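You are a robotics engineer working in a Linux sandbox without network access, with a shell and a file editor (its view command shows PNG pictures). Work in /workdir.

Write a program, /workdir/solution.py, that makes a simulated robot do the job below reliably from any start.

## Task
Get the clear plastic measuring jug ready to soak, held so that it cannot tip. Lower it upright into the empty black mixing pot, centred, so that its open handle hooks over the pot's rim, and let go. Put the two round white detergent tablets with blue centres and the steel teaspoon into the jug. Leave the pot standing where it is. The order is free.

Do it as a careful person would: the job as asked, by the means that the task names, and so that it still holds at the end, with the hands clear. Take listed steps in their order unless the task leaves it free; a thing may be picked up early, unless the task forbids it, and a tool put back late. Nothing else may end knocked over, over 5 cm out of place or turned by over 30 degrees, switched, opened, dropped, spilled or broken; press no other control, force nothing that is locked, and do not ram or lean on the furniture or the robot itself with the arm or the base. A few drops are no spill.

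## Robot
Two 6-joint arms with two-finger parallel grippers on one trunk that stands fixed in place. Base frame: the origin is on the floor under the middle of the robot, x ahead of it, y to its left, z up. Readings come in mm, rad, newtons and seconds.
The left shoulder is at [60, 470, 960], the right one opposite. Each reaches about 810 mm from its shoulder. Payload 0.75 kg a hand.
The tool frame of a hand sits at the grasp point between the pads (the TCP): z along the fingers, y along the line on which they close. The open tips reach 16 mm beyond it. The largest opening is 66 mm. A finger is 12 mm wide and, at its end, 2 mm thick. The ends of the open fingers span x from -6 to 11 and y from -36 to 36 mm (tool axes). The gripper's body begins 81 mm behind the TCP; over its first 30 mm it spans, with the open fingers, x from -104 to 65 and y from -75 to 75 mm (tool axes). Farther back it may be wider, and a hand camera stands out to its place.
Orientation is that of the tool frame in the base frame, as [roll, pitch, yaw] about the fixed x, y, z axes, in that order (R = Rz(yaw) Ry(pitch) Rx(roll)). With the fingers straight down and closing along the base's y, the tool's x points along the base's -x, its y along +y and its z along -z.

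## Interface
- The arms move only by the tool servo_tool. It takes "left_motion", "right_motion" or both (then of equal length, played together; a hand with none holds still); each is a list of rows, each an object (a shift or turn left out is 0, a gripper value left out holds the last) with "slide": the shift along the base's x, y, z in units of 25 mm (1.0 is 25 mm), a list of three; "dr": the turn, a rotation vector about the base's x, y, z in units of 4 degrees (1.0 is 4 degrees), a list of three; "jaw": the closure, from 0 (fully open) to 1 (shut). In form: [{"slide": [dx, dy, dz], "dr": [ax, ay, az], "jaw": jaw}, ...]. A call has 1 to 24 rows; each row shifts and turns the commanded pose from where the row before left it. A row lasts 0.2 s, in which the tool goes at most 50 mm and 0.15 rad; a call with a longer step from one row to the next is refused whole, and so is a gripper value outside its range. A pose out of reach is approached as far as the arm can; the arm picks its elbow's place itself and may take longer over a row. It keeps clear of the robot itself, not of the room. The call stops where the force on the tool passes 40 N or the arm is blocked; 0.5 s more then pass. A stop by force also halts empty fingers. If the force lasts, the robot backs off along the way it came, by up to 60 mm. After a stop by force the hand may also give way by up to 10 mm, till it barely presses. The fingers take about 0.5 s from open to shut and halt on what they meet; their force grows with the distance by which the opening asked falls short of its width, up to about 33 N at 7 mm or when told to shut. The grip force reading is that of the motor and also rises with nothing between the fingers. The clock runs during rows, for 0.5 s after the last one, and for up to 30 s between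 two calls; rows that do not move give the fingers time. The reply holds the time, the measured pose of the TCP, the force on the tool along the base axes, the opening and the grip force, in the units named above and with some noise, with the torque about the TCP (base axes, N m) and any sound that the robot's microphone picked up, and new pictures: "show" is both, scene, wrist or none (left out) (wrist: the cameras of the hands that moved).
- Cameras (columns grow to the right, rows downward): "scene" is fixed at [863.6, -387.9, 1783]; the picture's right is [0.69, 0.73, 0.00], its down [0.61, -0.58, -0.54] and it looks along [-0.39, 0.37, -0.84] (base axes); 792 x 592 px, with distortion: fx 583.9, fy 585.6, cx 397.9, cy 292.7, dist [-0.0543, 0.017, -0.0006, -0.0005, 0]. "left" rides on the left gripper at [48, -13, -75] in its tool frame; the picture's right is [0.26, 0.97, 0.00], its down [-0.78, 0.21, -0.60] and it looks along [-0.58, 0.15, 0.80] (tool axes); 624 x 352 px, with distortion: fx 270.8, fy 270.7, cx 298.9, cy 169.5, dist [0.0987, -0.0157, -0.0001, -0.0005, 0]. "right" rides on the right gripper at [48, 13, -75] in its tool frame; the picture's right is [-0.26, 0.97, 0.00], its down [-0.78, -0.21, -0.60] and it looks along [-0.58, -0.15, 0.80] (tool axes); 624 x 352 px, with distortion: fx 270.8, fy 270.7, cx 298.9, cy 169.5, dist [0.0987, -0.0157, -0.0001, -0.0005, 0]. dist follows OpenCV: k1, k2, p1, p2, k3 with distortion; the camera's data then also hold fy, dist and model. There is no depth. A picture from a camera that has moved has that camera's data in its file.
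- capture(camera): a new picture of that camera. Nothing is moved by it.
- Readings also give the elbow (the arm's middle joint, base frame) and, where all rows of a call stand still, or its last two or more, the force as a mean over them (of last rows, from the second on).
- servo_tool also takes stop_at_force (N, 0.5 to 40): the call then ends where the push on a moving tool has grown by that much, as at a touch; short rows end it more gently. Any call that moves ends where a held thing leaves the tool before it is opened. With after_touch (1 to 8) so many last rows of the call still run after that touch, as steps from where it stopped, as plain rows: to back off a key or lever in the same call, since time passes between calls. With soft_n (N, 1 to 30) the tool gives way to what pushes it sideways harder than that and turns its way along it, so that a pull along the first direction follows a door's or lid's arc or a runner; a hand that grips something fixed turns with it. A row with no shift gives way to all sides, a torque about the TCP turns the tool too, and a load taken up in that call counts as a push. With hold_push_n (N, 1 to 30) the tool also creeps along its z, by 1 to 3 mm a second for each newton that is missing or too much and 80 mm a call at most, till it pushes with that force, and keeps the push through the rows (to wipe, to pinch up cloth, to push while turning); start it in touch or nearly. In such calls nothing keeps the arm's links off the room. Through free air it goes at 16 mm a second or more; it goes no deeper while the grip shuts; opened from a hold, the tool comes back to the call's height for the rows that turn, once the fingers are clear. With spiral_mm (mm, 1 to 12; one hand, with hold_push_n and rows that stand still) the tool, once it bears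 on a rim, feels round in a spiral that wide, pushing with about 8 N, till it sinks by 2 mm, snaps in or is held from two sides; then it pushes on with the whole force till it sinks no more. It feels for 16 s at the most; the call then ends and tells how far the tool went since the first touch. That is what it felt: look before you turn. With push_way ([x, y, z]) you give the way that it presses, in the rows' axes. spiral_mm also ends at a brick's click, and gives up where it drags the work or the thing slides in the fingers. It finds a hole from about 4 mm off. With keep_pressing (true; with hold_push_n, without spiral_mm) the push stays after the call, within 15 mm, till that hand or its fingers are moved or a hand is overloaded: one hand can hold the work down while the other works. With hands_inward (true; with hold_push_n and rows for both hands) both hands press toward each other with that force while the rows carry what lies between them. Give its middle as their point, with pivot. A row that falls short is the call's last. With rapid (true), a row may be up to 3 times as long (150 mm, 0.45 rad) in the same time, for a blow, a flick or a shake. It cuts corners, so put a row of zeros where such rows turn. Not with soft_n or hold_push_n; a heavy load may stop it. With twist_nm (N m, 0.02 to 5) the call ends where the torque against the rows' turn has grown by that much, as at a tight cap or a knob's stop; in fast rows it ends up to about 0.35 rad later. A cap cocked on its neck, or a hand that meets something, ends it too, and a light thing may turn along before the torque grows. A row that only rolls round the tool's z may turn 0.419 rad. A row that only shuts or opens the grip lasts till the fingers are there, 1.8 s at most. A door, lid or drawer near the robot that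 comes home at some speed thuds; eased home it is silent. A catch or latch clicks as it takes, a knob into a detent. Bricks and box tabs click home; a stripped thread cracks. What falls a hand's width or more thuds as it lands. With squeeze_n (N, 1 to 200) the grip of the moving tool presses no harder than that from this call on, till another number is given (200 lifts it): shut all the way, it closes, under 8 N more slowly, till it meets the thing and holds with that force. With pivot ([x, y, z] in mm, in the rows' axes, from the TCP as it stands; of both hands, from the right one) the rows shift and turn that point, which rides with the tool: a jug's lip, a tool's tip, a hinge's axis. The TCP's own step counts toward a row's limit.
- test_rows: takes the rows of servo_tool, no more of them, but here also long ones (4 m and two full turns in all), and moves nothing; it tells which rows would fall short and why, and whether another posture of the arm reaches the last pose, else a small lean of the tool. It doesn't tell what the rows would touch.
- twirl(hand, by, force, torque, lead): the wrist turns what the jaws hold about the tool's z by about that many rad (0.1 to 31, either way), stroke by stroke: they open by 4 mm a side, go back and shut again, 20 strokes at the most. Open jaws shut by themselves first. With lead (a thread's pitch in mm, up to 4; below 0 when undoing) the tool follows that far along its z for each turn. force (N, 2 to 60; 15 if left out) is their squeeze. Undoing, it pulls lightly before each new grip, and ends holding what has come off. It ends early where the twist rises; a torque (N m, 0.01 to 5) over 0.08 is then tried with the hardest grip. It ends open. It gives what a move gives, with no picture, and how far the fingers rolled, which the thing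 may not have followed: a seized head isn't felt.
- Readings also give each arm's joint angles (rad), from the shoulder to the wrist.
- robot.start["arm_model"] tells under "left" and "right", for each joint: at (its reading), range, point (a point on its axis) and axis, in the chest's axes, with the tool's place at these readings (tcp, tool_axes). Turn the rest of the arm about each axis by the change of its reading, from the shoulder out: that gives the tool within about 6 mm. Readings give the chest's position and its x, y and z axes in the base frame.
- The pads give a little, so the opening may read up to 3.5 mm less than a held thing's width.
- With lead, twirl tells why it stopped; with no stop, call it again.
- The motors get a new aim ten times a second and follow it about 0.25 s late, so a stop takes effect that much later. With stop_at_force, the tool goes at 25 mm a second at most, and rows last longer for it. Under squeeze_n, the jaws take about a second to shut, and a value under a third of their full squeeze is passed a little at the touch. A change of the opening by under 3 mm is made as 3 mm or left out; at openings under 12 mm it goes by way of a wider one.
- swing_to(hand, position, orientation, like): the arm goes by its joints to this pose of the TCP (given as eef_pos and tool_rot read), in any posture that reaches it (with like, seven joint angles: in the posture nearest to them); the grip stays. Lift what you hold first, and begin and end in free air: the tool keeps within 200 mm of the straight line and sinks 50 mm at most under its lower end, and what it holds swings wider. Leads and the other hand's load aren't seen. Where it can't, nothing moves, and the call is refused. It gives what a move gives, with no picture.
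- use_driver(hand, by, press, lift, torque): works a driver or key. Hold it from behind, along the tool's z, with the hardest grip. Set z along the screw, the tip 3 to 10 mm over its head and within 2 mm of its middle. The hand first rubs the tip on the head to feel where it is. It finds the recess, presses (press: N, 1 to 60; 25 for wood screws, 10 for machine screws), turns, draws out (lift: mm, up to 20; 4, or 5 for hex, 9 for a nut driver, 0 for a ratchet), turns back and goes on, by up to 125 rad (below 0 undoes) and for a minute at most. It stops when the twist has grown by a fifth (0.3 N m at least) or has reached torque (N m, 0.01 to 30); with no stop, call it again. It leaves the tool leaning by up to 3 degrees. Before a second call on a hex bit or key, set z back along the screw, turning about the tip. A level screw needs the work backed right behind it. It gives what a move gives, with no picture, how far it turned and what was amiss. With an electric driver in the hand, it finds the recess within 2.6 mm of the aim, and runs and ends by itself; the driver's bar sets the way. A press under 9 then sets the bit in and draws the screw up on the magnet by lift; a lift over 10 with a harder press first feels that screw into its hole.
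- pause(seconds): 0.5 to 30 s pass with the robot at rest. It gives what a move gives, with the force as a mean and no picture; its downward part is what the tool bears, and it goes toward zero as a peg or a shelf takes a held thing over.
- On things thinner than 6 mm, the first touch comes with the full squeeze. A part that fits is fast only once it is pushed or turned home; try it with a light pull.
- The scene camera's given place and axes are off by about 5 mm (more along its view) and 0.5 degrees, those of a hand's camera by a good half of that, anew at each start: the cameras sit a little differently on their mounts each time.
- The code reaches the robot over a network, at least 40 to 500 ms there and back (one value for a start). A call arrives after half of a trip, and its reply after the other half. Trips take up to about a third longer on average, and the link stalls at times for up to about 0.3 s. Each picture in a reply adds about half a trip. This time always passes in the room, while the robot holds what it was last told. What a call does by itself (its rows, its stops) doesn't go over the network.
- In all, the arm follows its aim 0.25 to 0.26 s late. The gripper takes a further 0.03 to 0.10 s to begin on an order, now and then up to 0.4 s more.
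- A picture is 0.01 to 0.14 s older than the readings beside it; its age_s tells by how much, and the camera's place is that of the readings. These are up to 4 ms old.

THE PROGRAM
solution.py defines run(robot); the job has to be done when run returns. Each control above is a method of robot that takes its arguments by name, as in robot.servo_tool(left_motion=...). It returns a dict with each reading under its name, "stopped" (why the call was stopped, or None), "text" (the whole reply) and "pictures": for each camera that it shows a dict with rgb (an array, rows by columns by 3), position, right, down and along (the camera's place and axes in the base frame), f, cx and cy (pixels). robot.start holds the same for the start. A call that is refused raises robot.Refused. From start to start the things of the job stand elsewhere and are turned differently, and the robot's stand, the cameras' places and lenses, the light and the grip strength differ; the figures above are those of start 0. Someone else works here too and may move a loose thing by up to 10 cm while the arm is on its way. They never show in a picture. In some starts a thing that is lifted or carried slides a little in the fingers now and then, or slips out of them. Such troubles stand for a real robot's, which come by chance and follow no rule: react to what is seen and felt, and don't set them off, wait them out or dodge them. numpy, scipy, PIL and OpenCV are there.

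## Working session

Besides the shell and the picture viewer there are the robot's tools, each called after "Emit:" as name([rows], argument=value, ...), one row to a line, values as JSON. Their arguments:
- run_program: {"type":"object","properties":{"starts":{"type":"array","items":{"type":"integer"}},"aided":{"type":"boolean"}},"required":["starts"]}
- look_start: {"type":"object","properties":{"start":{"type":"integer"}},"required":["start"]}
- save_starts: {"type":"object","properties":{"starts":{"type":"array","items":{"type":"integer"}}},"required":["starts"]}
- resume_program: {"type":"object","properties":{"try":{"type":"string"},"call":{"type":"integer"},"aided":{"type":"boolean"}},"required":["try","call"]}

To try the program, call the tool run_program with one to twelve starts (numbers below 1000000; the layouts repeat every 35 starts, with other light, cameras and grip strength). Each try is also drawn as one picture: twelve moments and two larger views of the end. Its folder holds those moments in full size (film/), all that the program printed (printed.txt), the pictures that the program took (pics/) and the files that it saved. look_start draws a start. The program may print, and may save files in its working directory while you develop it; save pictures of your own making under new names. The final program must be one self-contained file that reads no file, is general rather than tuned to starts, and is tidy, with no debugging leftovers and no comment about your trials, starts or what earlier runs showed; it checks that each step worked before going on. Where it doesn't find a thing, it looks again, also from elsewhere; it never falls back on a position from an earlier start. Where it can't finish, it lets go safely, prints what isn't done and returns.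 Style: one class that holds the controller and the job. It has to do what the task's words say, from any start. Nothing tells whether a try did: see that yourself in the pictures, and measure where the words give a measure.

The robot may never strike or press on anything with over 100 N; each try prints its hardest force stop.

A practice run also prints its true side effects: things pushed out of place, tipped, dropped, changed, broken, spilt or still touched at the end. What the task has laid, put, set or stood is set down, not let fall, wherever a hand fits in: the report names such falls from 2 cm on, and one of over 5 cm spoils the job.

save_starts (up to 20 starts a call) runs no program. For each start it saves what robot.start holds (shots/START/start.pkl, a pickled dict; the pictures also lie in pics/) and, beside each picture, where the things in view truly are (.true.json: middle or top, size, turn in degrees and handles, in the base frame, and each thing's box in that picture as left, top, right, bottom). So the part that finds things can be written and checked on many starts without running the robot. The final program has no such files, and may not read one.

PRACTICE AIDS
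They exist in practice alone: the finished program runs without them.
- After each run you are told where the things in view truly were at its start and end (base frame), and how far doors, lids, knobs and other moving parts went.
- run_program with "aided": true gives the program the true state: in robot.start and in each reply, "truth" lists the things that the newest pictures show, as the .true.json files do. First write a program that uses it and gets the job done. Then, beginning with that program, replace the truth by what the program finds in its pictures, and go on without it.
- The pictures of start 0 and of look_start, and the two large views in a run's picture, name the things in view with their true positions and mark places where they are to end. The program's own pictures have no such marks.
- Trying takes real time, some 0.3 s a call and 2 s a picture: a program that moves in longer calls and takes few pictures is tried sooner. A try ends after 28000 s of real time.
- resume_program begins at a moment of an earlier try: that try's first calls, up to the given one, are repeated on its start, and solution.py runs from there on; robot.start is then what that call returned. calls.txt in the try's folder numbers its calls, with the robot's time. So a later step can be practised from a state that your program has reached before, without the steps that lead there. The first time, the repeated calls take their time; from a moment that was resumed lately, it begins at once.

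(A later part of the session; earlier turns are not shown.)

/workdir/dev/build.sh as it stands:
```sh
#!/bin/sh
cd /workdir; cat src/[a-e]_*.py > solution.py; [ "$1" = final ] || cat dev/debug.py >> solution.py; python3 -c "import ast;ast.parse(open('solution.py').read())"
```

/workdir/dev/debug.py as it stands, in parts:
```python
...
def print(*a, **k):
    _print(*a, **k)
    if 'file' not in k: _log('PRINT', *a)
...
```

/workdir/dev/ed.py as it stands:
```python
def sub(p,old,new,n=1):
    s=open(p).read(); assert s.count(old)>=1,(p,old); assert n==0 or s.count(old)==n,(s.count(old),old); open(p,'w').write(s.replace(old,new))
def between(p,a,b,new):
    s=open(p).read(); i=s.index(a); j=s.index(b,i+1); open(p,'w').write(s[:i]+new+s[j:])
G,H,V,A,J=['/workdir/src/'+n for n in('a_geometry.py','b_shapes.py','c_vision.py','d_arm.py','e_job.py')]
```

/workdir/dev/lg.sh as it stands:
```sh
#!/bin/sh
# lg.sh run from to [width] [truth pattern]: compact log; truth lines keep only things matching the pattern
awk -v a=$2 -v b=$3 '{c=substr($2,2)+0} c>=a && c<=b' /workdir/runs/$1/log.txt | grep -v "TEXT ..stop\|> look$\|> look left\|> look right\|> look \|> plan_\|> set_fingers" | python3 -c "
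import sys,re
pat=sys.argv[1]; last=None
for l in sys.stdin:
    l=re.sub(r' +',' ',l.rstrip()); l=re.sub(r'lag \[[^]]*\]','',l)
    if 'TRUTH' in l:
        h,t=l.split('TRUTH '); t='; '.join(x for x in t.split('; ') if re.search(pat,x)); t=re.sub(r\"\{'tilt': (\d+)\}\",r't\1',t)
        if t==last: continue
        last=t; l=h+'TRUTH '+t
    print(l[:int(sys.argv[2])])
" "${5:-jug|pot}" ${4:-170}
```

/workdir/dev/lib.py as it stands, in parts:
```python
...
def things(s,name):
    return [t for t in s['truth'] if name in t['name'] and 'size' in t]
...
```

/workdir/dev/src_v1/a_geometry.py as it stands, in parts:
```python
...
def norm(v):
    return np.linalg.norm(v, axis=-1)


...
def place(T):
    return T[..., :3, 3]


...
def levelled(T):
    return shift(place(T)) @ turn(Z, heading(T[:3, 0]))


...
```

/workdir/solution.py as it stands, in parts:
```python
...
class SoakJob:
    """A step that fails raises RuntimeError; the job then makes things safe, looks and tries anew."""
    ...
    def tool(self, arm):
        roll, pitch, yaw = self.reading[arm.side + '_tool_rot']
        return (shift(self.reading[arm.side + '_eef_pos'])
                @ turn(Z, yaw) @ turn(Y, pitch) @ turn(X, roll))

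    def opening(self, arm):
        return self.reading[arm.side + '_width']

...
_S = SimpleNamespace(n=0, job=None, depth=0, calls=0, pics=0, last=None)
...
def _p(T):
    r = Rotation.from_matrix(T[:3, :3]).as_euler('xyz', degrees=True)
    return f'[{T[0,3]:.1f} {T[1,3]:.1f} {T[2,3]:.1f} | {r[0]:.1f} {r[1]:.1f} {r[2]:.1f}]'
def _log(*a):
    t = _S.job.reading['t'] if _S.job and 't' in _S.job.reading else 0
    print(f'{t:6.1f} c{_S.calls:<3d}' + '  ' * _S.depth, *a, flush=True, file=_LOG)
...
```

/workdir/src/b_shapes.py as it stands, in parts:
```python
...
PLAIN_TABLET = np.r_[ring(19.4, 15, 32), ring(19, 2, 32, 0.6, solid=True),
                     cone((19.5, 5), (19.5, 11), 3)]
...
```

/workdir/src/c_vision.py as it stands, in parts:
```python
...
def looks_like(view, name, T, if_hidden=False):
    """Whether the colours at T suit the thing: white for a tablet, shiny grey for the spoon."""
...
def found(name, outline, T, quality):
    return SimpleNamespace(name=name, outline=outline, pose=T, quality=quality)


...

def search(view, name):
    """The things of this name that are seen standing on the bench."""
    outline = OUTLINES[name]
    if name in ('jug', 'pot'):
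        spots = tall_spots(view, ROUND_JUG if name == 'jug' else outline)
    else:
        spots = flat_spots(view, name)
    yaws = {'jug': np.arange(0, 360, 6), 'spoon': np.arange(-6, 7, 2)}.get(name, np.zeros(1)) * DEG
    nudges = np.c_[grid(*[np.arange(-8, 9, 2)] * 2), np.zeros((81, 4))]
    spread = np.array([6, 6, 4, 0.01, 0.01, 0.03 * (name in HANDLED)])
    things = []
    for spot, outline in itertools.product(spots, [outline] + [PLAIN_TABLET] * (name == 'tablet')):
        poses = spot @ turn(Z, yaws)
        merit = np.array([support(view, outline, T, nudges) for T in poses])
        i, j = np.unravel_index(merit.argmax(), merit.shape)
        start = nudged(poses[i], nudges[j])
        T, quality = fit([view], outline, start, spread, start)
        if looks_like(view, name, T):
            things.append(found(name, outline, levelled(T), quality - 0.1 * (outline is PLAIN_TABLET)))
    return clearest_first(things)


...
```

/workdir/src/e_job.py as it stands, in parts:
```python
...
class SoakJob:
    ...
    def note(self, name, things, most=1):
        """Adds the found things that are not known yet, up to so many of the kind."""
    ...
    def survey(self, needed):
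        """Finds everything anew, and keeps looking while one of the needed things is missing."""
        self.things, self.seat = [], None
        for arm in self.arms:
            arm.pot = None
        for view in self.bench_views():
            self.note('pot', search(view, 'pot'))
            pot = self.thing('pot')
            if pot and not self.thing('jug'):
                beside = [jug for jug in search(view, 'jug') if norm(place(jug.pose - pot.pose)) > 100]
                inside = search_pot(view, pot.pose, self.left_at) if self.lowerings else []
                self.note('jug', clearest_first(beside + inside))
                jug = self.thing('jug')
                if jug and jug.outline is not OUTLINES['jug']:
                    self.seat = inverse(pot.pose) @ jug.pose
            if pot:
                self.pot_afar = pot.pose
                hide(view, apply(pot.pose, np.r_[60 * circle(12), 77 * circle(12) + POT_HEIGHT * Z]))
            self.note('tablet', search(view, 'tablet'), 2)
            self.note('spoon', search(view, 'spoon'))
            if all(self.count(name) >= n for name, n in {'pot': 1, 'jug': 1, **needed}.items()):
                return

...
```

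```bash
cd /workdir; python3 - <<'E'
import sys; sys.path.insert(0,'dev')
from ed import *
sub(V,'''def search(view, name):
    """The things of this name that are seen standing on the bench."""''','''def search(view, name, last=None):
    """The things of this name that stand on the bench. Less proof will do where one was last."""''')
sub(V,'''        if looks_like(view, name, T):
            things.append(found(name, outline, levelled(T), quality - 0.1 * (outline is PLAIN_TABLET)))''','''        quality += 0.08 * (last is not None and norm(place(T - last)) < 35)
        quality -= 0.1 * (outline is PLAIN_TABLET)
        if looks_like(view, name, T):
            things.append(found(name, outline, levelled(T), quality))''')
sub(J,"self.note('pot', search(view, 'pot'))","self.note('pot', search(view, 'pot', self.pot_afar))")
E
sh dev/lg.sh 021_start71 100 145 150 "tablet|spoon" | grep "TRUTH\|PRINT\|> grip\|> rise\|travel\|TEXT" | head -40;  sh dev/lg.sh 021_start73 125 145 150 "tablet|spoon" | grep "TRUTH\|PRINT\|> grip\|> rise\|travel\|TEXT" | head -40
```

```text
 174.1 c100 TRUTH tablet [ 643. -233. 868.] yaw 45.0 t0; tablet [360. -38. 895.] yaw 66.0 t2; teaspoon [ 721. -269. 867.] yaw 63.0 t0
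 178.2 c102 > grip right tablet [-5.1 -6.1 18.8 | 180.0 -27.0 50.0]
 180.6 c103 > rise right 35
 183.4 c104 PRINT Trouble: stopped in row 5 (right hand): the held thing left the tool; the commanded pose is now the measured one
 184.7 c105 > rise right 70
 187.0 c106 > travel right [299.9 -470.0 1160.1 | 180.0 0.0 180.0]
 192.2 c108 TRUTH tablet [ 640. -241. 868.] yaw 45.0 t0; teaspoon [ 721. -269. 867.] yaw 63.0 t0
 198.5 c109 > travel right [343.7 -72.1 1139.4 | 162.6 -27.3 148.8]
 202.1 c111 TRUTH tablet [ 640. -241. 868.] yaw 45.0 t0; tablet [360. -38. 895.] yaw 66.0 t2; teaspoon [ 721. -269. 867.] yaw 63.0 t0
 204.1 c112 > travel right [556.9 -261.6 975.3 | 166.1 7.9 -173.8]
 207.3 c114 TRUTH tablet [ 640. -241. 868.] yaw 45.0 t0; teaspoon [ 721. -269. 867.] yaw 63.0 t0
 207.3 c114 > travel right [615.6 -252.5 941.0 | 179.0 21.2 -160.3]
 231.3 c132 > grip right tablet [-0.8 -0.3 22.1 | -180.0 21.0 -160.0]
 233.8 c133 > rise right 35
 235.6 c135 TRUTH tablet [ 639. -242. 903.] yaw 44.0 t2; teaspoon [ 721. -269. 867.] yaw 63.0 t0
 235.6 c135 > travel right [349.5 -51.2 1097.9 | -171.3 -22.5 -11.0]
 243.0 c137 TEXT ['heard: thud, thud']
 246.8 c137 PRINT Trouble: stopped in row 11 (right hand): the held thing left the tool; the commanded pose is now the measured one
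 248.1 c138 > rise right 70
 250.7 c139 > travel right [299.9 -470.0 1160.1 | 180.0 0.0 180.0]
 255.6 c141 TRUTH tablet [ 498. -136. 868.] yaw 85.0 t0; teaspoon [ 721. -269. 867.] yaw 63.0 t0
 263.6 c142 > travel right [339.9 -68.7 1139.4 | 162.6 -27.3 133.8]
 267.3 c144 TRUTH tablet [ 498. -136. 868.] yaw 85.0 t0; tablet [360. -38. 895.] yaw 66.0 t2; teaspoon [ 721. -269. 867.] yaw 63.0 t0
 269.3 c145 > travel right [499.6 -144.3 997.3 | 180.0 -32.0 83.1]
 277.1 c131 > grip right spoon [-7.2 -3.8 18.3 | 149.8 36.0 161.2]
 278.6 c132 > rise right 35
 280.6 c134 TRUTH tablet [349. 22. 900.] yaw -7.0 t178; tablet [374. -13. 901.] yaw 80.0 t2; teaspoon [ 719. -242. 891.] yaw -32.0 t71
 280.6 c134 > travel right [365.6 6.8 1138.5 | 180.0 -42.0 87.4]
 284.8 c135 PRINT Trouble: stopped in row 6 (right hand): the held thing left the tool; the commanded pose is now the measured one
 286.4 c136 > rise right 70
 289.0 c137 > travel right [299.7 -470.0 1160.0 | 180.0 0.0 180.0]
 293.0 c139 TRUTH tablet [349. 22. 900.] yaw -7.0 t178; teaspoon [ 690. -219. 867.] yaw -30.0 t13
 297.9 c140 > travel right [360.0 -28.2 1144.4 | 157.2 -33.8 138.9]
 302.1 c142 TRUTH tablet [349. 22. 900.] yaw -7.0 t178; tablet [374. -13. 901.] yaw 80.0 t2; teaspoon [ 690. -219. 867.] yaw -30.0 t13
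 304.8 c143 > travel right [621.4 -191.6 978.6 | 148.0 0.0 111.1]
 308.4 c145 TRUTH tablet [349. 22. 900.] yaw -7.0 t178; teaspoon [ 690. -219. 867.] yaw -30.0 t13
 308.4 c145 > travel right [622.2 -201.2 919.6 | 158.2 37.5 131.0]
```

```bash
cd /workdir; cat > dev/drop.py <<'E'

# ======== DEV ONLY: lets things fall on purpose, to practise the recovery
_rng = np.random.default_rng()
_drops = {'tablet': 3, 'spoon': 2}
_travel0, _send0 = SoakJob.travel, SoakJob.send
def _travel(self, arm, goal):
    _S.armed = bool(arm.held and _drops.get(arm.held.name, 0) > 0 and place(goal)[2] > 1000)
    try: return _travel0(self, arm, goal)
    finally: _S.armed = False
def _send(self, arm, rows, **k):
    if getattr(_S, 'armed', False) and len(rows) > 4:
        _S.armed = False; _drops[arm.held.name] -= 1
        n = int(_rng.integers(2, max(int(0.8 * len(rows)), 3)))
        rows = [dict(r) for r in rows[:n + 1]]; rows[n]['jaw'] = 1 - (self.opening(arm) + 14) / 66
        rows[n].setdefault('slide', [0, 0, 0])
        _send0(self, arm, rows + [{}, {}], **k)
        _log('DROPPED', arm.held.name, _p(self.tool(arm)))
        return 'dropped on purpose'
    return _send0(self, arm, rows, **k)
SoakJob.travel, SoakJob.send = _travel, _send
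E
sh dev/build.sh; cat dev/drop.py >> solution.py
```

```text
(no output)
```

Emit:
run_program(starts=[80,81,82,83,84,85,86,87], aided=true)

```text
start 80: the program ran to its end; ended at 335 s after 206 calls; force stops 1, the hardest at 40 N; side effects: wash tablet on the floor; picture: runs/022_start80/film.png
truly, at the start (base frame, mm): measuring jug middle [535.0, 218.0, 932.0], turned 90.0 degrees; mixing pot middle [478.0, -17.0, 927.0], turned 52.0 degrees; detergent tablet middle [643.0, -92.0, 868.0], turned 45.0 degrees; detergent tablet middle [551.0, -238.0, 868.0], turned 114.0 degrees; teaspoon middle [697.0, -220.0, 867.0], turned 162.0 degrees
truly, at the end (base frame, mm): measuring jug middle [481.0, 1.0, 964.0], turned 87.0 degrees; mixing pot middle [480.0, -18.0, 927.0], turned 52.0 degrees; detergent tablet middle [538.0, -148.0, 868.0], turned 54.0 degrees; teaspoon middle [697.0, -220.0, 867.0], turned 162.0 degrees
truly, parts that move: front right carcass screw slides from -1 (shut) to 23 (open) mm: 0 at the start, 0 to 0 on the way, 0 at the end; back right carcass screw slides from -1 (shut) to 23 (open) mm: 0 at the start, 0 to 0 on the way, 0 at the end; vice jaw slides from -2 (shut) to 55 (open) mm: -2 at the start, -2 to -2 on the way, -2 at the end; vice handle turns from 0 (shut) to 4900 (open) degrees: 0 at the start, 0 to 0 on the way, -0 at the end; sealant gun rod slides from -1 (shut) to 70 (open) mm: -0 at the start, -0 to -0 on the way, -0 at the end; sealant gun trigger slides from 0 (shut) to 20 (open) mm: -0 at the start, -0 to -0 on the way, -0 at the end
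Trouble: dropped on purpose
Trouble: the pot with the jug is not where it was
Trouble: stopped in row 14 (right hand): the force on the tool passed its limit at 40 N (the readings are from after the stop); the commanded pose is now the measured one
Trouble: the tablet is not where it was
Trouble: dropped on purpose
Trouble: the pot with the jug is not where it was
Trouble: the pot with the jug is not where it was
Trouble: the pot with the jug is not where it was
Trouble: the pot with the jug is not where it was
Trouble: the pot with the jug is not where it was
Trouble: the pot with the jug is not where it was
Trouble: the pot with the jug is not where it was
Trouble: the pot with the jug is not where it was
Trouble: the pot with the jug is not where it was
Trouble: a pose is out of reach
Not done: 2 tablet(s) not put into the jug; 1 spoon(s) not put into the jug

start 81: the program ran to its end; ended at 353 s after 181 calls; force stops 0; side effects: wash tablet on the floor; picture: runs/022_start81/film.png
truly, at the start (base frame, mm): measuring jug middle [491.0, 92.0, 932.0], turned -156.0 degrees; mixing pot middle [424.0, -128.0, 927.0], turned 132.0 degrees; detergent tablet middle [643.0, -163.0, 868.0], turned 45.0 degrees; detergent tablet middle [489.0, -235.0, 868.0], turned 118.0 degrees; teaspoon middle [698.0, -238.0, 867.0], turned 71.0 degrees
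truly, at the end (base frame, mm): measuring jug middle [405.0, -126.0, 963.0], turned 175.0 degrees; mixing pot middle [424.0, -128.0, 927.0], turned 132.0 degrees; detergent tablet middle [643.0, -163.0, 868.0], turned 45.0 degrees; teaspoon middle [698.0, -238.0, 867.0], turned 71.0 degrees
truly, parts that move: front right carcass screw slides from -1 (shut) to 23 (open) mm: 0 at the start, 0 to 0 on the way, 0 at the end; back right carcass screw slides from -1 (shut) to 23 (open) mm: 0 at the start, 0 to 0 on the way, 0 at the end; vice jaw slides from -2 (shut) to 55 (open) mm: -2 at the start, -2 to -2 on the way, -2 at the end; vice handle turns from 0 (shut) to 4900 (open) degrees: 0 at the start, 0 to 0 on the way, 0 at the end; sealant gun rod slides from -1 (shut) to 70 (open) mm: -0 at the start, -0 to -0 on the way, -0 at the end
Trouble: dropped on purpose
Trouble: the tablet is not where it was
Trouble: the spoon is not where it was
Trouble: the pot with the jug is not where it was
Trouble: a pose is out of reach
Trouble: the pot with the jug is not where it was
Trouble: a pose is out of reach
Trouble: the pot with the jug is not where it was
Trouble: a pose is out of reach
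Trouble: the pot with the jug is not where it was
Trouble: a pose is out of reach
Trouble: the pot with the jug is not where it was
Trouble: a pose is out of reach
Trouble: the pot with the jug is not where it was
Trouble: a pose is out of reach
Trouble: the pot with the jug is not where it was
Trouble: a pose is out of reach
Trouble: the pot with the jug is not where it was
Trouble: a pose is out of reach
Trouble: the pot with the jug is not where it was
Trouble: a pose is out of reach
Trouble: the pot with the jug is not where it was
Trouble: a pose is out of reach
Not done: 1 tablet(s) not put into the jug; 1 spoon(s) not put into the jug

start 82: the program ran to its end; ended at 521 s after 295 calls; force stops 8, the hardest at 40 N; side effects: carcass side was pushed out of place; wash tablet was dropped, not set down; teaspoon was dropped, not set down; picture: runs/022_start82/film.png
truly, at the start (base frame, mm): measuring jug middle [592.0, 264.0, 932.0], turned -35.0 degrees; mixing pot middle [380.0, 223.0, 927.0], turned -139.0 degrees; detergent tablet middle [643.0, 120.0, 868.0], turned 45.0 degrees; detergent tablet middle [444.0, 102.0, 868.0], turned -82.0 degrees; teaspoon middle [587.0, -1.0, 867.0], turned -176.0 degrees
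truly, at the end (base frame, mm): measuring jug middle [397.0, 228.0, 952.0], turned 15.0 degrees; mixing pot middle [380.0, 223.0, 927.0], turned -140.0 degrees; detergent tablet middle [400.0, 223.0, 903.0], turned -102.0 degrees; detergent tablet middle [466.0, 186.0, 868.0], turned -34.0 degrees; teaspoon middle [717.0, -73.0, 867.0], turned 121.0 degrees
truly, parts that move: front right carcass screw slides from -1 (shut) to 23 (open) mm: 0 at the start, 0 to 0 on the way, 0 at the end; back right carcass screw slides from -1 (shut) to 23 (open) mm: 0 at the start, 0 to 0 on the way, 0 at the end; vice jaw slides from -2 (shut) to 55 (open) mm: -2 at the start, -2 to -2 on the way, -2 at the end; vice handle turns from 0 (shut) to 4900 (open) degrees: 0 at the start, 0 to 0 on the way, 0 at the end; sealant gun rod slides from -1 (shut) to 70 (open) mm: -0 at the start, -0 to -0 on the way, -0 at the end; front left carcass screw slides from -1 (shut) to 23 (open) mm: 0 at the start, 0 to 0 on the way, 0 at the end; back left carcass screw slides from -1 (shut) to 23 (open) mm: 0 at the start, 0 to 0 on the way, 0 at the end; sealant gun trigger slides from 0 (shut) to 20 (open) mm: -0 at the start, -0 to -0 on the way, -0 at the end
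Trouble: dropped on purpose
Trouble: no hand can take the tablet to the jug
Trouble: the pot with the jug is not where it was
Trouble: a pose is out of reach
Trouble: no hand can take the tablet to the jug
Trouble: the tablet is not where it was
Trouble: a pose is out of reach
Trouble: stopped in row 5 (left hand): the force on the tool passed its limit at 40 N (the readings are from after the stop); the commanded pose is now the measured one
Trouble: a pose is out of reach
Trouble: stopped in row 9 (left hand): the force on the tool passed its limit at 40 N (the readings are from after the stop); the commanded pose is now the measured one
Trouble: stopped in row 4 (left hand): the force on the tool passed its limit at 40 N (the readings are from after the stop); the commanded pose is now the measured one
Trouble: stopped in row 8 (left hand): the force on the tool passed its limit at 40 N (the readings are from after the stop); the commanded pose is now the measured one
Trouble: stopped in row 4 (left hand): the force on the tool passed its limit at 40 N (the readings are from after the stop); the commanded pose is now the measured one
Trouble: stopped in row 4 (left hand): the force on the tool passed its limit at 40 N (the readings are from after the stop); the commanded pose is now the measured one
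Trouble: stopped in row 3 (left hand): the force on the tool passed its limit at 40 N (the readings are from after the stop); the commanded pose is now the measured one
Trouble: stopped in row 4 (left hand): the force on the tool passed its limit at 40 N (the readings are from after the stop); the commanded pose is now the measured one
Trouble: no hand can take the tablet to the jug
Trouble: the spoon is not where it was
Trouble: no hand can take the tablet to the jug
Trouble: dropped on purpose
Trouble: no hand can take the tablet to the jug
Trouble: no hand can take the spoon to the jug
Trouble: dropped on purpose
Trouble: a pose is out of reach
Trouble: no hand can take the tablet to the jug
Trouble: no hand can take the spoon to the jug
Trouble: no hand can take the tablet to the jug
Trouble: no hand can take the spoon to the jug
Not done: 1 tablet(s) not put into the jug; 1 spoon(s) not put into the jug

start 83: the program ran to its end; ended at 237 s after 150 calls; force stops 0; side effects: none; picture: runs/022_start83/film.png
truly, at the start (base frame, mm): measuring jug middle [504.0, 127.0, 932.0], turned 17.0 degrees; mixing pot middle [373.0, -67.0, 927.0], turned -147.0 degrees; detergent tablet middle [643.0, -163.0, 868.0], turned 45.0 degrees; detergent tablet middle [488.0, -170.0, 868.0], turned 99.0 degrees; teaspoon middle [598.0, -274.0, 867.0], turned 84.0 degrees
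truly, at the end (base frame, mm): measuring jug middle [386.0, -58.0, 954.0], turned 36.0 degrees; mixing pot middle [372.0, -69.0, 927.0], turned -146.0 degrees; detergent tablet middle [643.0, -163.0, 868.0], turned 45.0 degrees; detergent tablet middle [575.0, -213.0, 868.0], turned -106.0 degrees; teaspoon middle [599.0, -275.0, 867.0], turned 76.0 degrees; front right carcass screw middle [756.0, 20.0, 1023.0], slid to 0.0 (shut -1.0, open 23.0)
truly, parts that move: front right carcass screw slides from -1 (shut) to 23 (open) mm: 0 at the start, 0 to 0 on the way, 0 at the end; vice jaw slides from -2 (shut) to 55 (open) mm: -2 at the start, -2 to -2 on the way, -2 at the end
Trouble: dropped on purpose
Trouble: the pot with the jug is not where it was
Trouble: a pose is out of reach
Trouble: the pot with the jug is not where it was
Trouble: a pose is out of reach
Trouble: the pot with the jug is not where it was
Trouble: a pose is out of reach
Trouble: the pot with the jug is not where it was
Trouble: a pose is out of reach
Trouble: the pot with the jug is not where it was
Trouble: a pose is out of reach
Trouble: the pot with the jug is not where it was
Trouble: a pose is out of reach
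Trouble: the pot with the jug is not where it was
Trouble: a pose is out of reach
Trouble: the pot with the jug is not where it was
Trouble: a pose is out of reach
Trouble: the pot with the jug is not where it was
Trouble: a pose is out of reach
Trouble: the pot with the jug is not where it was
Trouble: a pose is out of reach
Trouble: the pot with the jug is not where it was
Trouble: a pose is out of reach
Trouble: the pot with the jug is not where it was
Trouble: a pose is out of reach
Not done: 2 tablet(s) not put into the jug; 1 spoon(s) not put into the jug

start 84: the program ran to its end; ended at 269 s after 178 calls; force stops 0; side effects: none; picture: runs/022_start84/film.png
truly, at the start (base frame, mm): measuring jug middle [561.0, 81.0, 932.0], turned -141.0 degrees; mixing pot middle [350.0, 19.0, 927.0], turned 42.0 degrees; detergent tablet middle [643.0, -92.0, 868.0], turned 45.0 degrees; detergent tablet middle [460.0, -71.0, 868.0], turned 37.0 degrees; teaspoon middle [614.0, -272.0, 867.0], turned -76.0 degrees
truly, at the end (base frame, mm): measuring jug middle [335.0, 9.0, 953.0], turned -141.0 degrees; mixing pot middle [352.0, 17.0, 927.0], turned 41.0 degrees; detergent tablet middle [643.0, -92.0, 868.0], turned 45.0 degrees; detergent tablet middle [364.0, 10.0, 891.0], turned 43.0 degrees; teaspoon middle [614.0, -272.0, 867.0], turned -76.0 degrees
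truly, parts that move: front right carcass screw slides from -1 (shut) to 23 (open) mm: 0 at the start, 0 to 0 on the way, 0 at the end; back right carcass screw slides from -1 (shut) to 23 (open) mm: 0 at the start, 0 to 0 on the way, 0 at the end; vice jaw slides from -2 (shut) to 55 (open) mm: -2 at the start, -2 to -2 on the way, -2 at the end; vice handle turns from 0 (shut) to 4900 (open) degrees: 0 at the start, 0 to 0 on the way, 0 at the end
Trouble: dropped on purpose
Trouble: the pot with the jug is not where it was
Trouble: the pot with the jug is not where it was
Trouble: the pot with the jug is not where it was
Trouble: the pot with the jug is not where it was
Trouble: the pot with the jug is not where it was
Trouble: the pot with the jug is not where it was
Trouble: a pose is out of reach
Trouble: the tablet is not where it was
Trouble: a pose is out of reach
Trouble: the pot with the jug is not where it was
Trouble: a pose is out of reach
Trouble: the pot with the jug is not where it was
Trouble: a pose is out of reach
Trouble: the spoon is not where it was
Trouble: a pose is out of reach
Trouble: the pot with the jug is not where it was
Trouble: a pose is out of reach
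Trouble: the pot with the jug is not where it was
Trouble: a pose is out of reach
Not done: 1 tablet(s) not put into the jug; 1 spoon(s) not put into the jug

start 85: the program ran to its end; ended at 403 s after 243 calls; force stops 0; side effects: wash tablet on the floor; picture: runs/022_start85/film.png
truly, at the start (base frame, mm): measuring jug middle [597.0, 145.0, 932.0], turned 48.0 degrees; mixing pot middle [443.0, -11.0, 927.0], turned -39.0 degrees; detergent tablet middle [643.0, -92.0, 868.0], turned 45.0 degrees; detergent tablet middle [528.0, -135.0, 868.0], turned -157.0 degrees; teaspoon middle [574.0, -259.0, 867.0], turned 127.0 degrees
truly, at the end (base frame, mm): measuring jug middle [452.0, 2.0, 963.0], turned 53.0 degrees; mixing pot middle [442.0, -13.0, 927.0], turned -40.0 degrees; detergent tablet middle [643.0, -92.0, 868.0], turned 45.0 degrees; teaspoon middle [572.0, -262.0, 867.0], turned 130.0 degrees
truly, parts that move: front right carcass screw slides from -1 (shut) to 23 (open) mm: 0 at the start, 0 to 0 on the way, 0 at the end; back right carcass screw slides from -1 (shut) to 23 (open) mm: 0 at the start, 0 to 0 on the way, 0 at the end; vice jaw slides from -2 (shut) to 55 (open) mm: -2 at the start, -2 to -2 on the way, -2 at the end; vice handle turns from 0 (shut) to 4900 (open) degrees: 0 at the start, 0 to 0 on the way, 0 at the end; sealant gun rod slides from -1 (shut) to 70 (open) mm: -0 at the start, -0 to -0 on the way, -0 at the end
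Trouble: dropped on purpose
Trouble: the tablet is not where it was
Trouble: the spoon is not in the fingers
Trouble: the pot with the jug is not where it was
Trouble: the pot with the jug is not where it was
Trouble: a pose is out of reach
Trouble: the pot with the jug is not where it was
Trouble: the pot with the jug is not where it was
Trouble: the tablet is not where it was
Trouble: the spoon is not where it was
Trouble: the pot with the jug is not where it was
Trouble: a pose is out of reach
Trouble: the pot with the jug is not where it was
Trouble: a pose is out of reach
Trouble: the pot with the jug is not where it was
Trouble: the pot with the jug is not where it was
Trouble: a pose is out of reach
Not done: 2 tablet(s) not put into the jug; 1 spoon(s) not put into the jug

start 86: the program ran to its end; ended at 633 s after 366 calls; force stops 0; side effects: wash tablet was dropped, not set down; picture: runs/022_start86/film.png
truly, at the start (base frame, mm): measuring jug middle [571.0, 129.0, 932.0], turned -60.0 degrees; mixing pot middle [323.0, 62.0, 927.0], turned -31.0 degrees; detergent tablet middle [608.0, -57.0, 868.0], turned 45.0 degrees; detergent tablet middle [486.0, -115.0, 868.0], turned 82.0 degrees; teaspoon middle [646.0, -165.0, 867.0], turned 102.0 degrees; vice handle middle [497.0, -507.0, 777.0], turned to 0.0 degrees (shut 0.0, open 4900.0); vice jaw middle [582.0, -422.0, 813.0], slid to -2.0 (shut -2.0, open 55.0)
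truly, at the end (base frame, mm): measuring jug middle [331.0, 45.0, 960.0], turned -63.0 degrees; mixing pot middle [323.0, 62.0, 927.0], turned -31.0 degrees; detergent tablet middle [608.0, -57.0, 868.0], turned 45.0 degrees; detergent tablet middle [402.0, 178.0, 868.0], turned -46.0 degrees; teaspoon middle [646.0, -165.0, 867.0], turned 102.0 degrees
truly, parts that move: vice handle turns from 0 (shut) to 4900 (open) degrees: 0 at the start, 0 to 0 on the way, 0 at the end; vice jaw slides from -2 (shut) to 55 (open) mm: -2 at the start, -2 to -2 on the way, -2 at the end; front right carcass screw slides from -1 (shut) to 23 (open) mm: 0 at the start, 0 to 0 on the way, 0 at the end; back right carcass screw slides from -1 (shut) to 23 (open) mm: 0 at the start, 0 to 0 on the way, 0 at the end; sealant gun rod slides from -1 (shut) to 70 (open) mm: -0 at the start, -0 to -0 on the way, -0 at the end
Trouble: dropped on purpose
Trouble: dropped on purpose
Trouble: the tablet is not in the fingers
Trouble: a pose is out of reach
Trouble: the pot with the jug is not where it was
Trouble: a pose is out of reach
Trouble: a pose is out of reach
Trouble: the tablet is not where it was
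Trouble: a pose is out of reach
Trouble: the pot with the jug is not where it was
Trouble: a pose is out of reach
Not done: 2 tablet(s) not put into the jug; 1 spoon(s) not put into the jug

start 87: the program ran to its end; ended at 416 s after 213 calls; force stops 1, the hardest at 49 N; side effects: wash tablet on the floor; mixing pot was pushed out of place; picture: runs/022_start87/film.png
truly, at the start (base frame, mm): measuring jug middle [512.0, 212.0, 932.0], turned -117.0 degrees; mixing pot middle [387.0, 0.0, 927.0], turned -126.0 degrees; detergent tablet middle [643.0, -92.0, 868.0], turned 45.0 degrees; detergent tablet middle [513.0, -72.0, 868.0], turned 137.0 degrees; teaspoon middle [701.0, -254.0, 867.0], turned 58.0 degrees
truly, at the end (base frame, mm): measuring jug middle [440.0, -68.0, 954.0], turned -139.0 degrees; mixing pot middle [455.0, -60.0, 927.0], turned -142.0 degrees; teaspoon middle [701.0, -254.0, 867.0], turned 58.0 degrees
truly, parts that move: front right carcass screw slides from -1 (shut) to 23 (open) mm: 0 at the start, 0 to 0 on the way, 0 at the end; back right carcass screw slides from -1 (shut) to 23 (open) mm: 0 at the start, 0 to 0 on the way, 0 at the end; vice jaw slides from -2 (shut) to 55 (open) mm: -2 at the start, -2 to -2 on the way, -2 at the end; vice handle turns from 0 (shut) to 4900 (open) degrees: 0 at the start, 0 to 0 on the way, 0 at the end; sealant gun rod slides from -1 (shut) to 70 (open) mm: -0 at the start, -0 to -0 on the way, -0 at the end
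Trouble: dropped on purpose
Trouble: the pot with the jug is not where it was
Trouble: a pose is out of reach
Trouble: the pot with the jug is not where it was
Trouble: a pose is out of reach
Trouble: the pot with the jug is not where it was
Trouble: a pose is out of reach
Trouble: the pot with the jug is not where it was
Trouble: stopped in row 16 (right hand): the force on the tool passed its limit at 49 N (the readings are from after the stop); the commanded pose is now the measured one
Trouble: dropped on purpose
Trouble: the spoon is not where it was
Trouble: the pot with the jug is not where it was
Trouble: the pot with the jug is not where it was
Trouble: the pot with the jug is not where it was
Trouble: the pot with the jug is not where it was
Trouble: a pose is out of reach
Trouble: the pot with the jug is not where it was
Trouble: a pose is out of reach
Not done: 1 tablet(s) not put into the jug; 1 spoon(s) not put into the jug
```

```bash
cd /workdir; grep -h " at \[" runs/0{19,20,21}_*/log.txt | sed -E 's/.* at \[([^]]*)\] \[([^]]*)\].*/\1 \2/' | python3 -c "
import sys,numpy as np
a=np.array([[float(x) for x in l.split()] for l in sys.stdin]); d=np.linalg.norm(a[:,:3],axis=1); r=np.linalg.norm(a[:,3:],axis=1)
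print(len(a),np.percentile(d,[50,90,99,100]),np.percentile(r,[50,90,99,100]))"
for r in runs/0{16,17,18,19,20,21}_*; do grep -B7 "left the tool" $r/log.txt | grep "> rise\|> travel\|> glide\|STOPPED" | tail -2 | cut -c1-110 | sed "s|^|$(basename $r)|"; done 2>/dev/null
```

```text
1701 [ 2.44131112  8.76470193 14.37984701 43.2468496 ] [0.58309519 1.93390796 3.8340579  7.0668239 ]
018_start11 178.2 c106   > travel right [427.0 -122.2 1088.8 | 180.0 18.0 -136.5]
018_start11 190.9 c109     STOPPED stopped in row 11 (right hand): the held thing left the tool; the commanded pose is no
019_start41 102.1 c65    > rise right 35
019_start41 102.1 c66      STOPPED stopped in row 5 (right hand): the held thing left the tool; the commanded pose is now
019_start44 126.3 c74    > travel right [400.2 -13.0 1094.0 | -180.0 36.0 -156.1]
019_start44 126.3 c75      STOPPED stopped in row 5 (right hand): the held thing left the tool; the commanded pose is now
019_start45 309.3 c182   > travel right [484.1 -51.7 1144.2 | -180.0 48.0 -119.6]
019_start45 309.3 c183     STOPPED stopped in row 7 (right hand): the held thing left the tool; the commanded pose is now
021_start71 235.6 c135   > travel right [349.5 -51.2 1097.9 | -171.3 -22.5 -11.0]
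021_start71 243.0 c137     STOPPED stopped in row 11 (right hand): the held thing left the tool; the commanded pose is no
021_start73 280.6 c134   > travel right [365.6 6.8 1138.5 | 180.0 -42.0 87.4]
021_start73 280.6 c135     STOPPED stopped in row 6 (right hand): the held thing left the tool; the commanded pose is now
```

```bash
cd /workdir; grep -n " at \[" runs/0{19,20,21}_*/log.txt | python3 -c "
import sys,re,numpy as np
for l in sys.stdin:
    m=re.search(r'at \[([^]]*)\] \[([^]]*)\]',l); d=np.linalg.norm([float(x) for x in m[1].split()])
    if d>17: print(l[:170].strip())"
```

```text
runs/019_start41/log.txt:408: 250.6 c153     at [-3.8 -4.9 42.8] [ 1.7 -1.5  0.6] lag [ -5.8 -64.7  70.   37.3 -70.  -38.1] F [ -7.1 -11.2 -12.6] w 5.0
runs/019_start45/log.txt:360: 262.5 c149     at [-1.3 -1.5 20.3] [ 1.2 -1.3  0.6] lag [ 22.6  -1.1  -8.8 -15.5  -2.9  10.8] F [13.3  0.2 11.3] w 65.9
runs/020_start69/log.txt:111:  75.2 c44        at [ -0.7  -0.2 -17.2] [-0.   0.4 -0. ] lag [  5.    0.4 -13.5 -20.8   7.1  18. ] F [ 4.1 -2.3  6.5] w 3.9
```

```bash
cd /workdir; sh dev/lg.sh 019_start41 143 158 200 "spoon" | head -30;  sed -n 398,412p runs/019_start41/log.txt | cut -c1-220; sed -n 108,113p runs/020_start69/log.txt | cut -c1-200
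```

```text
 233.2 c143 width 5.0 grip 21.4
 233.2 c143 > rise right 35
 234.9 c144 > put_in_jug right
 234.9 c144 > look_at_load right
 234.9 c145 TRUTH teaspoon [ 675. -265. 894.] yaw -47.0 t12
 234.9 c145 track spoon d145 q=0.39 [676.5 -268.5 885.8 | 1.3 0.3 -48.4] moved [-0.1 -0.4 -0.7] [-0.6 -1.5 -3. ]
 234.9 c145 > travel right [353.5 57.3 1142.8 | 180.0 -48.0 75.6]
 244.5 c147 at [6. 2.7 5.8] [-1.3 1.1 -1. ]  F [15.3 21.8 11.6] w 5.0
 244.5 c147 > look_at_load right
 244.5 c148 TRUTH teaspoon [ 363. 72. 1134.] yaw -119.0 t86
 244.5 c148 track spoon d148 q=0.39 [361.7 77.7 1137.2 | -51.3 84.6 -142.5] moved [-0.1 -0. 0.1] [-0.1 2.6 -0.8]
 244.5 c148 track o146 d148 q=0.37 [352.2 75.7 867.6 | 2.8 2.8 0.1] moved [-3.1 3.4 0.8] [-0.1 -0.1 0. ]
 244.5 c149 TRUTH teaspoon [ 363. 72. 1134.] yaw -120.0 t86
 244.5 c149 track pot d149 q=0.57 [381.0 58.5 859.1 | -0.0 0.0 -0.0] moved [-0.1 0.3 -0.6] [-0. 0. -0.]
 244.5 c149 > glide right [350.1 61.1 1143.6 | 180.0 -48.0 75.6] 8 3
 250.6 c153 at [-3.8 -4.9 42.8] [ 1.7 -1.5 0.6]  F [ -7.1 -11.2 -12.6] w 5.0
 250.6 c153 > glide right [350.1 61.1 1042.8 | 180.0 -48.0 75.6] 8 3
 256.9 c156 at [-0.7 -2. 0.4] [-0.5 0.1 -0. ]  F [-10.8 -14.9 -6.1] w 5.0
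 256.9 c156 > let_go right
 258.1 c157 width 19.8 grip 0.1
 258.1 c157 > rise right 30.34819927204103
 259.6 c158 > look_into_jug right
 259.6 c158 > go_and_look right 200 [350.5 59.2 1074.6 | -179.6 -46.7 74.8]
 244.5 c147     at [6.  2.7 5.8] [-1.3  1.1 -1. ] lag [ -5.8 -64.7  70.   37.3 -70.  -38.1] F [15.3 21.8 11.6] w 5.0
 244.5 c147   > look_at_load right
 244.5 c147     > look right
 244.5 c148          TRUTH jug [370.  79. 952.] yaw 82.0 {'tilt': 2}; pot [369.  61. 927.] yaw -125.0 {'tilt': 0}; tablet [397.  86. 903.] yaw 128.0 {'tilt': 92}; tablet [355.  64. 892.] yaw -39.0 {'tilt': 2}; teaspoon [
 244.5 c148     track spoon d148 q=0.39 [361.7 77.7 1137.2 | -51.3 84.6 -142.5] moved [-0.1 -0.   0.1] [-0.1  2.6 -0.8]
 244.5 c148   track o146 d148 q=0.37 [352.2 75.7 867.6 | 2.8 2.8 0.1] moved [-3.1  3.4  0.8] [-0.1 -0.1  0. ]
 244.5 c148   > look
 244.5 c149        TRUTH jug [370.  79. 952.] yaw 82.0 {'tilt': 2}; pot [369.  61. 927.] yaw -125.0 {'tilt': 0}; teaspoon [ 363.   72. 1134.] yaw -120.0 {'tilt': 86}
 244.5 c149   track pot d149 q=0.57 [381.0 58.5 859.1 | -0.0 0.0 -0.0] moved [-0.1  0.3 -0.6] [-0.  0. -0.]
 244.5 c149   > glide right [350.1 61.1 1143.6 | 180.0 -48.0 75.6] 8 3
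 250.6 c153     at [-3.8 -4.9 42.8] [ 1.7 -1.5  0.6] lag [ -5.8 -64.7  70.   37.3 -70.  -38.1] F [ -7.1 -11.2 -12.6] w 5.0
 250.6 c153   > glide right [350.1 61.1 1042.8 | 180.0 -48.0 75.6] 8 3
 256.9 c156     at [-0.7 -2.   0.4] [-0.5  0.1 -0. ] lag [ -6.1 -30.6  66.9  70.  -70.  -70. ] F [-10.8 -14.9  -6.1] w 5.0
 256.9 c156   > let_go right
 256.9 c156     > set_fingers right 20.0
  60.3 c33      > glide left [278.5 73.9 1043.0 | 179.5 -35.3 -120.0] 7 2
  64.8 c34        at [-0.7 -0.   0.3] [-0.2 -0.1 -0. ] lag [  4.8   0.5 -12.9 -22.1   7.   19.5] F [-0.5  0.5  2.1] w 3.9
  64.8 c34      > feel_down left [278.5 73.9 1043.0 | 179.5 -35.3 -120.0] -3 -14.0 2.5
  75.2 c44        at [ -0.7  -0.2 -17.2] [-0.   0.4 -0. ] lag [  5.    0.4 -13.5 -20.8   7.1  18. ] F [ 4.1 -2.3  6.5] w 3.9
  75.2 c44    > jug_from_pot  [-2.4 -4.2 19.5 | -0.4 -0.1 -100.7] 4
  75.2 c44      > look 
```

```bash
cd /workdir; sed -n 392,398p runs/019_start41/log.txt | cut -c1-260; sed -n 413,460p runs/019_start41/log.txt | grep " at " | cut -c1-150; grep -h "TEXT" runs/0{19,20,21}_*/log.txt | sed -E 's/.*TEXT //; s/[0-9]+(\.[0-9]+)?/N/g' | cut -c1-200 | sort | uniq -c | sort -rn | head -20;  grep -h " at \[" runs/0{19,20,21}_*/log.txt | sed -E 's/.*lag \[([^]]*)\].*/\1/' | python3 -c "
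import sys,numpy as np
np.set_printoptions(precision=0,suppress=True)
a=np.array([[float(x) for x in l.split()] for l in sys.stdin]); print(np.percentile(a,[0,0.5,2,10,50,90,98,99.5,100],axis=0))"
```

```text
 234.9 c144 > put_in_jug right
 234.9 c144   > look_at_load right
 234.9 c144     > look right
 234.9 c145          TRUTH jug [370.  79. 952.] yaw 82.0 {'tilt': 2}; pot [369.  61. 927.] yaw -125.0 {'tilt': 0}; tablet [397.  86. 903.] yaw 128.0 {'tilt': 92}; tablet [355.  64. 892.] yaw -39.0 {'tilt': 2}; teaspoon [ 675. -265.  894.] yaw -47.0 {'tilt': 12
 234.9 c145     track spoon d145 q=0.39 [676.5 -268.5 885.8 | 1.3 0.3 -48.4] moved [-0.1 -0.4 -0.7] [-0.6 -1.5 -3. ]
 234.9 c145   > travel right [353.5 57.3 1142.8 | 180.0 -48.0 75.6]
 244.5 c147     at [6.  2.7 5.8] [-1.3  1.1 -1. ] lag [ -5.8 -64.7  70.   37.3 -70.  -38.1] F [15.3 21.8 11.6] w 5.0
 262.4 c160       at [-1.6  5.  -0.2] [-0.4  1.   1. ] lag [ -6.6 -54.8  70.   60.4 -70.  -68.5] F [-0.4  1.3 -8.1] w 66.0
 267.5 c162     at [-0.4 10.7  7.7] [ 3.6 -4.3  4.3] lag [  1.2 -27.3  64.   11.5 -40.3 -23. ] F [10.5  1.7  9.1] w 66.0
     58 ['heard: thud']
      1 ['heard: thud, thud']
[[-26. -65. -65. -70. -70. -70.]
 [-19. -51. -48. -51. -70. -51.]
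 [-13. -43. -41. -41. -61. -31.]
 [ -5. -29. -28. -28. -33. -17.]
 [  1. -12.  -4.  -2.  -6.   1.]
 [  9.   2.  20.  19.  13.  28.]
 [ 16.  10.  61.  32.  21.  42.]
 [ 23.  14.  70.  44.  26.  55.]
 [ 29.  20.  70.  70.  38.  70.]]
```

```bash
cd /workdir; grep -B1 " at \[" runs/019_start41/log.txt | grep -v "^--" | paste - - | awk '{c=substr($2,2)+0} c>=52 && c<=150' | sed -E 's/ +/ /g; s/F \[.*//; s/\t.* at / at /' | cut -c7-190
```

```text
c54 > travel right [475.4 -155.1 990.3 | 173.1 4.0 -160.1] at [-0.3 1.6 -3.1] [0.7 0.1 0.4] lag [ -6.4 -14.1 -4.5 10.7 2.9 -11.2] 
c56 > travel right [526.4 -143.3 945.2 | 179.5 14.9 -160.1] at [-2.5 -2.2 -2.9] [0.2 0.1 0.2] lag [ -4.8 -5.1 -27. 7.3 17. -8.1] 
c58 > glide right [535.0 -137.9 911.8 | 179.1 15.3 -160.2] 12 2.5 at [-0.1 0.4 -1.9] [-0.1 0.1 0. ] lag [ -5.4 -8.2 -25.4 8.1 16.3 -8.6] 
c61 > glide right [541.4 -135.9 885.5 | 178.8 15.4 -160.3] 6 2.5 at [-0.6 -0.2 1.6] [-0.5 0.3 -0.1] lag [ -4.3 -14.2 -19.8 9.6 5.4 -10.8] 
 c68 > travel right [300.1 -470.0 1159.8 | 180.0 0.0 180.0] at [-1.8 3.5 13.7] [ 0.7 -1.7 0.3] lag [ -2.9 -15.1 43.7 -8.6 -21.8 -5.1] 
 c71 > travel right [364.3 21.6 1132.5 | 151.0 -40.1 129.7] at [ 6.6 -1.8 -7.1] [-3.4 0.1 -1.7] lag [ -6.3 -36.2 70. 40.8 -53. -50.4] 
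 c74 > travel right [475.2 -166.3 987.2 | 176.0 6.9 -144.7] at [-4.1 1.8 -2.5] [2.6 0.6 1.7] lag [ 1.8 -22.1 38.2 5.6 -26. -15.8] 
 c76 > travel right [529.5 -146.7 945.9 | 179.6 15.2 -140.1] at [-5.7 -0.2 0.4] [0.7 0.1 1.1] lag [ 2.2 -5.7 9.8 -7.1 -11.1 1. ] 
 c78 > glide right [536.0 -138.2 912.7 | 179.2 15.6 -140.2] 12 2.5 at [ 0.5 -1.4 -0.2] [ 0.2 -0.3 0.2] lag [ 4.4 -2. 2. -8.6 -3.5 6.7] 
 c81 > glide right [541.4 -133.8 886.6 | 179.1 15.8 -140.2] 6 2.5 at [ 0.6 0.6 -0.2] [ 0.3 -0.1 -0. ] lag [ 5. -2.7 2.1 -11.6 -0.4 7.9] 
 c85 > travel right [369.9 70.7 1093.4 | -180.0 42.0 -119.5] at [2.6 0.9 5.4] [ 0.3 -0.6 0. ] lag [ 6. -16.2 18.4 -10.1 -5.4 10.8] 
 c89 > glide right [370.1 72.5 1088.7 | -180.0 42.0 -119.5] 8 3 at [ 0.4 1.6 -1.4] [ 0.1 -0. -0.2] lag [ 4.9 -19.7 20.2 -7.8 -2.3 7.1] 
 c90 > glide right [370.1 72.5 1036.5 | -180.0 42.0 -119.5] 8 3 at [-1.1 -0.7 1.9] [-0.3 0.3 0.3] lag [ 3. -18.9 16.2 -15.3 -9. 12.7] 
 c95 > travel right [349.2 28.3 1136.1 | 151.0 -40.1 131.3] at [ 1.1 1.8 -3.1] [-3.7 0.3 -1.1] lag [ -6.8 -41.8 70. 42.7 -49.8 -45.8] 
 c98 > travel right [558.6 -103.8 983.1 | 148.0 0.0 153.7] at [-1.9 -0. 4.6] [ 0.8 -1.1 -0.3] lag [ -8.2 -22.6 41.8 38.5 -24.3 -42. ] 
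 c100 > travel right [599.5 -115.1 930.8 | 178.9 39.1 -150.7] at [-3.1 -4.2 -3.2] [0.6 0.3 0.8] lag [ -0.8 -11.3 13.3 8.7 -5.1 -9.6] 
 c102 > glide right [620.7 -106.5 904.9 | 177.4 40.5 -151.7] 12 2.5 at [-2.2 -0.5 -1.1] [0.1 0.2 0.5] lag [ 0. -6.8 3. -0.9 -0.6 2.2] 
 c105 > glide right [635.0 -97.2 884.3 | 176.9 41.0 -152.0] 6 2.5 at [ 0.9 -0.5 -1.6] [-0.1 -0. -0.2] lag [ 1. -5.3 -6.3 2.1 5.2 -0.3] 
 c110 > travel right [367.6 68.6 1083.2 | -180.0 42.0 -119.4] at [1.7 1.7 4.3] [0.7 0.2 0.4] lag [ 5.5 -29.7 30.3 -12. -13.5 9.2] 
 c112 > glide right [370.7 70.8 1079.7 | -180.0 42.0 -119.4] 8 3 at [ 0.2 -0.3 1.4] [ 0.1 -0.3 0.1] lag [ 5.9 -22.1 25.8 -8.8 -6.2 8.3] 
 c114 > glide right [370.7 70.8 1036.6 | -180.0 42.0 -119.4] 8 3 at [-0.6 0.6 -2.6] [-0.1 0.1 0.6] lag [ 5.7 -25.9 16.7 -20.3 -4.7 19.1] 
 c119 > travel right [350.9 28.2 1136.2 | 151.0 -40.1 131.2] at [ 0.8 1.7 -1.1] [-3.3 0.1 -1.2] lag [ -5.6 -45.7 70. 38.2 -54.5 -42.3] 
 c122 > travel right [632.9 -229.9 997.0 | 151.6 -15.4 82.4] at [-6. 3.6 2.2] [-0.9 0.5 0.7] lag [-14.1 -40.3 69.4 44.9 -69.8 -40.7] 
 c124 > travel right [626.0 -237.1 921.5 | 160.9 37.7 122.5] at [-6.1 -2.1 -4.1] [0.2 1.4 2.2] lag [ -9.9 -19.6 28.6 30.4 -43.4 -17.8] 
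 c126 > glide right [648.7 -254.2 895.5 | 160.7 36.8 122.2] 12 2.5 at [ 0.1 1.1 -1.4] [0.2 0.2 1.1] lag [ -8.3 -16.3 20.6 24.9 -30.2 -6.6] 
 c129 > glide right [659.7 -260.7 884.2 | 160.7 36.6 122.3] 5 2 at [-1.2 0.3 -0.3] [-0.1 0.1 0.2] lag [ -9.3 -14.2 16.1 25.6 -29.5 -5.9] 
 c130 > feel_down right [665.5 -263.7 876.6 | 160.7 36.6 122.3] 5 -10 6 at [1.1 0.9 3.3] [ 0.1 -0.8 0.2] lag [ -9.8 -14.4 16.4 24.1 -31.5 -5.7] 
 c138 > feel_down right [665.5 -263.7 876.6 | 160.7 36.6 122.3] 5 -10 6 at [1.1 0.8 1.6] [ 0. -0.7 0.2] lag [ -9.8 -14.4 16.4 24.1 -31.5 -5.7] 
 c145 > travel right [353.5 57.3 1142.8 | 180.0 -48.0 75.6] at [6. 2.7 5.8] [-1.3 1.1 -1. ] lag [ -5.8 -64.7 70. 37.3 -70. -38.1] 
 c149 > glide right [350.1 61.1 1143.6 | 180.0 -48.0 75.6] 8 3 at [-3.8 -4.9 42.8] [ 1.7 -1.5 0.6] lag [ -5.8 -64.7 70. 37.3 -70. -38.1] 
```

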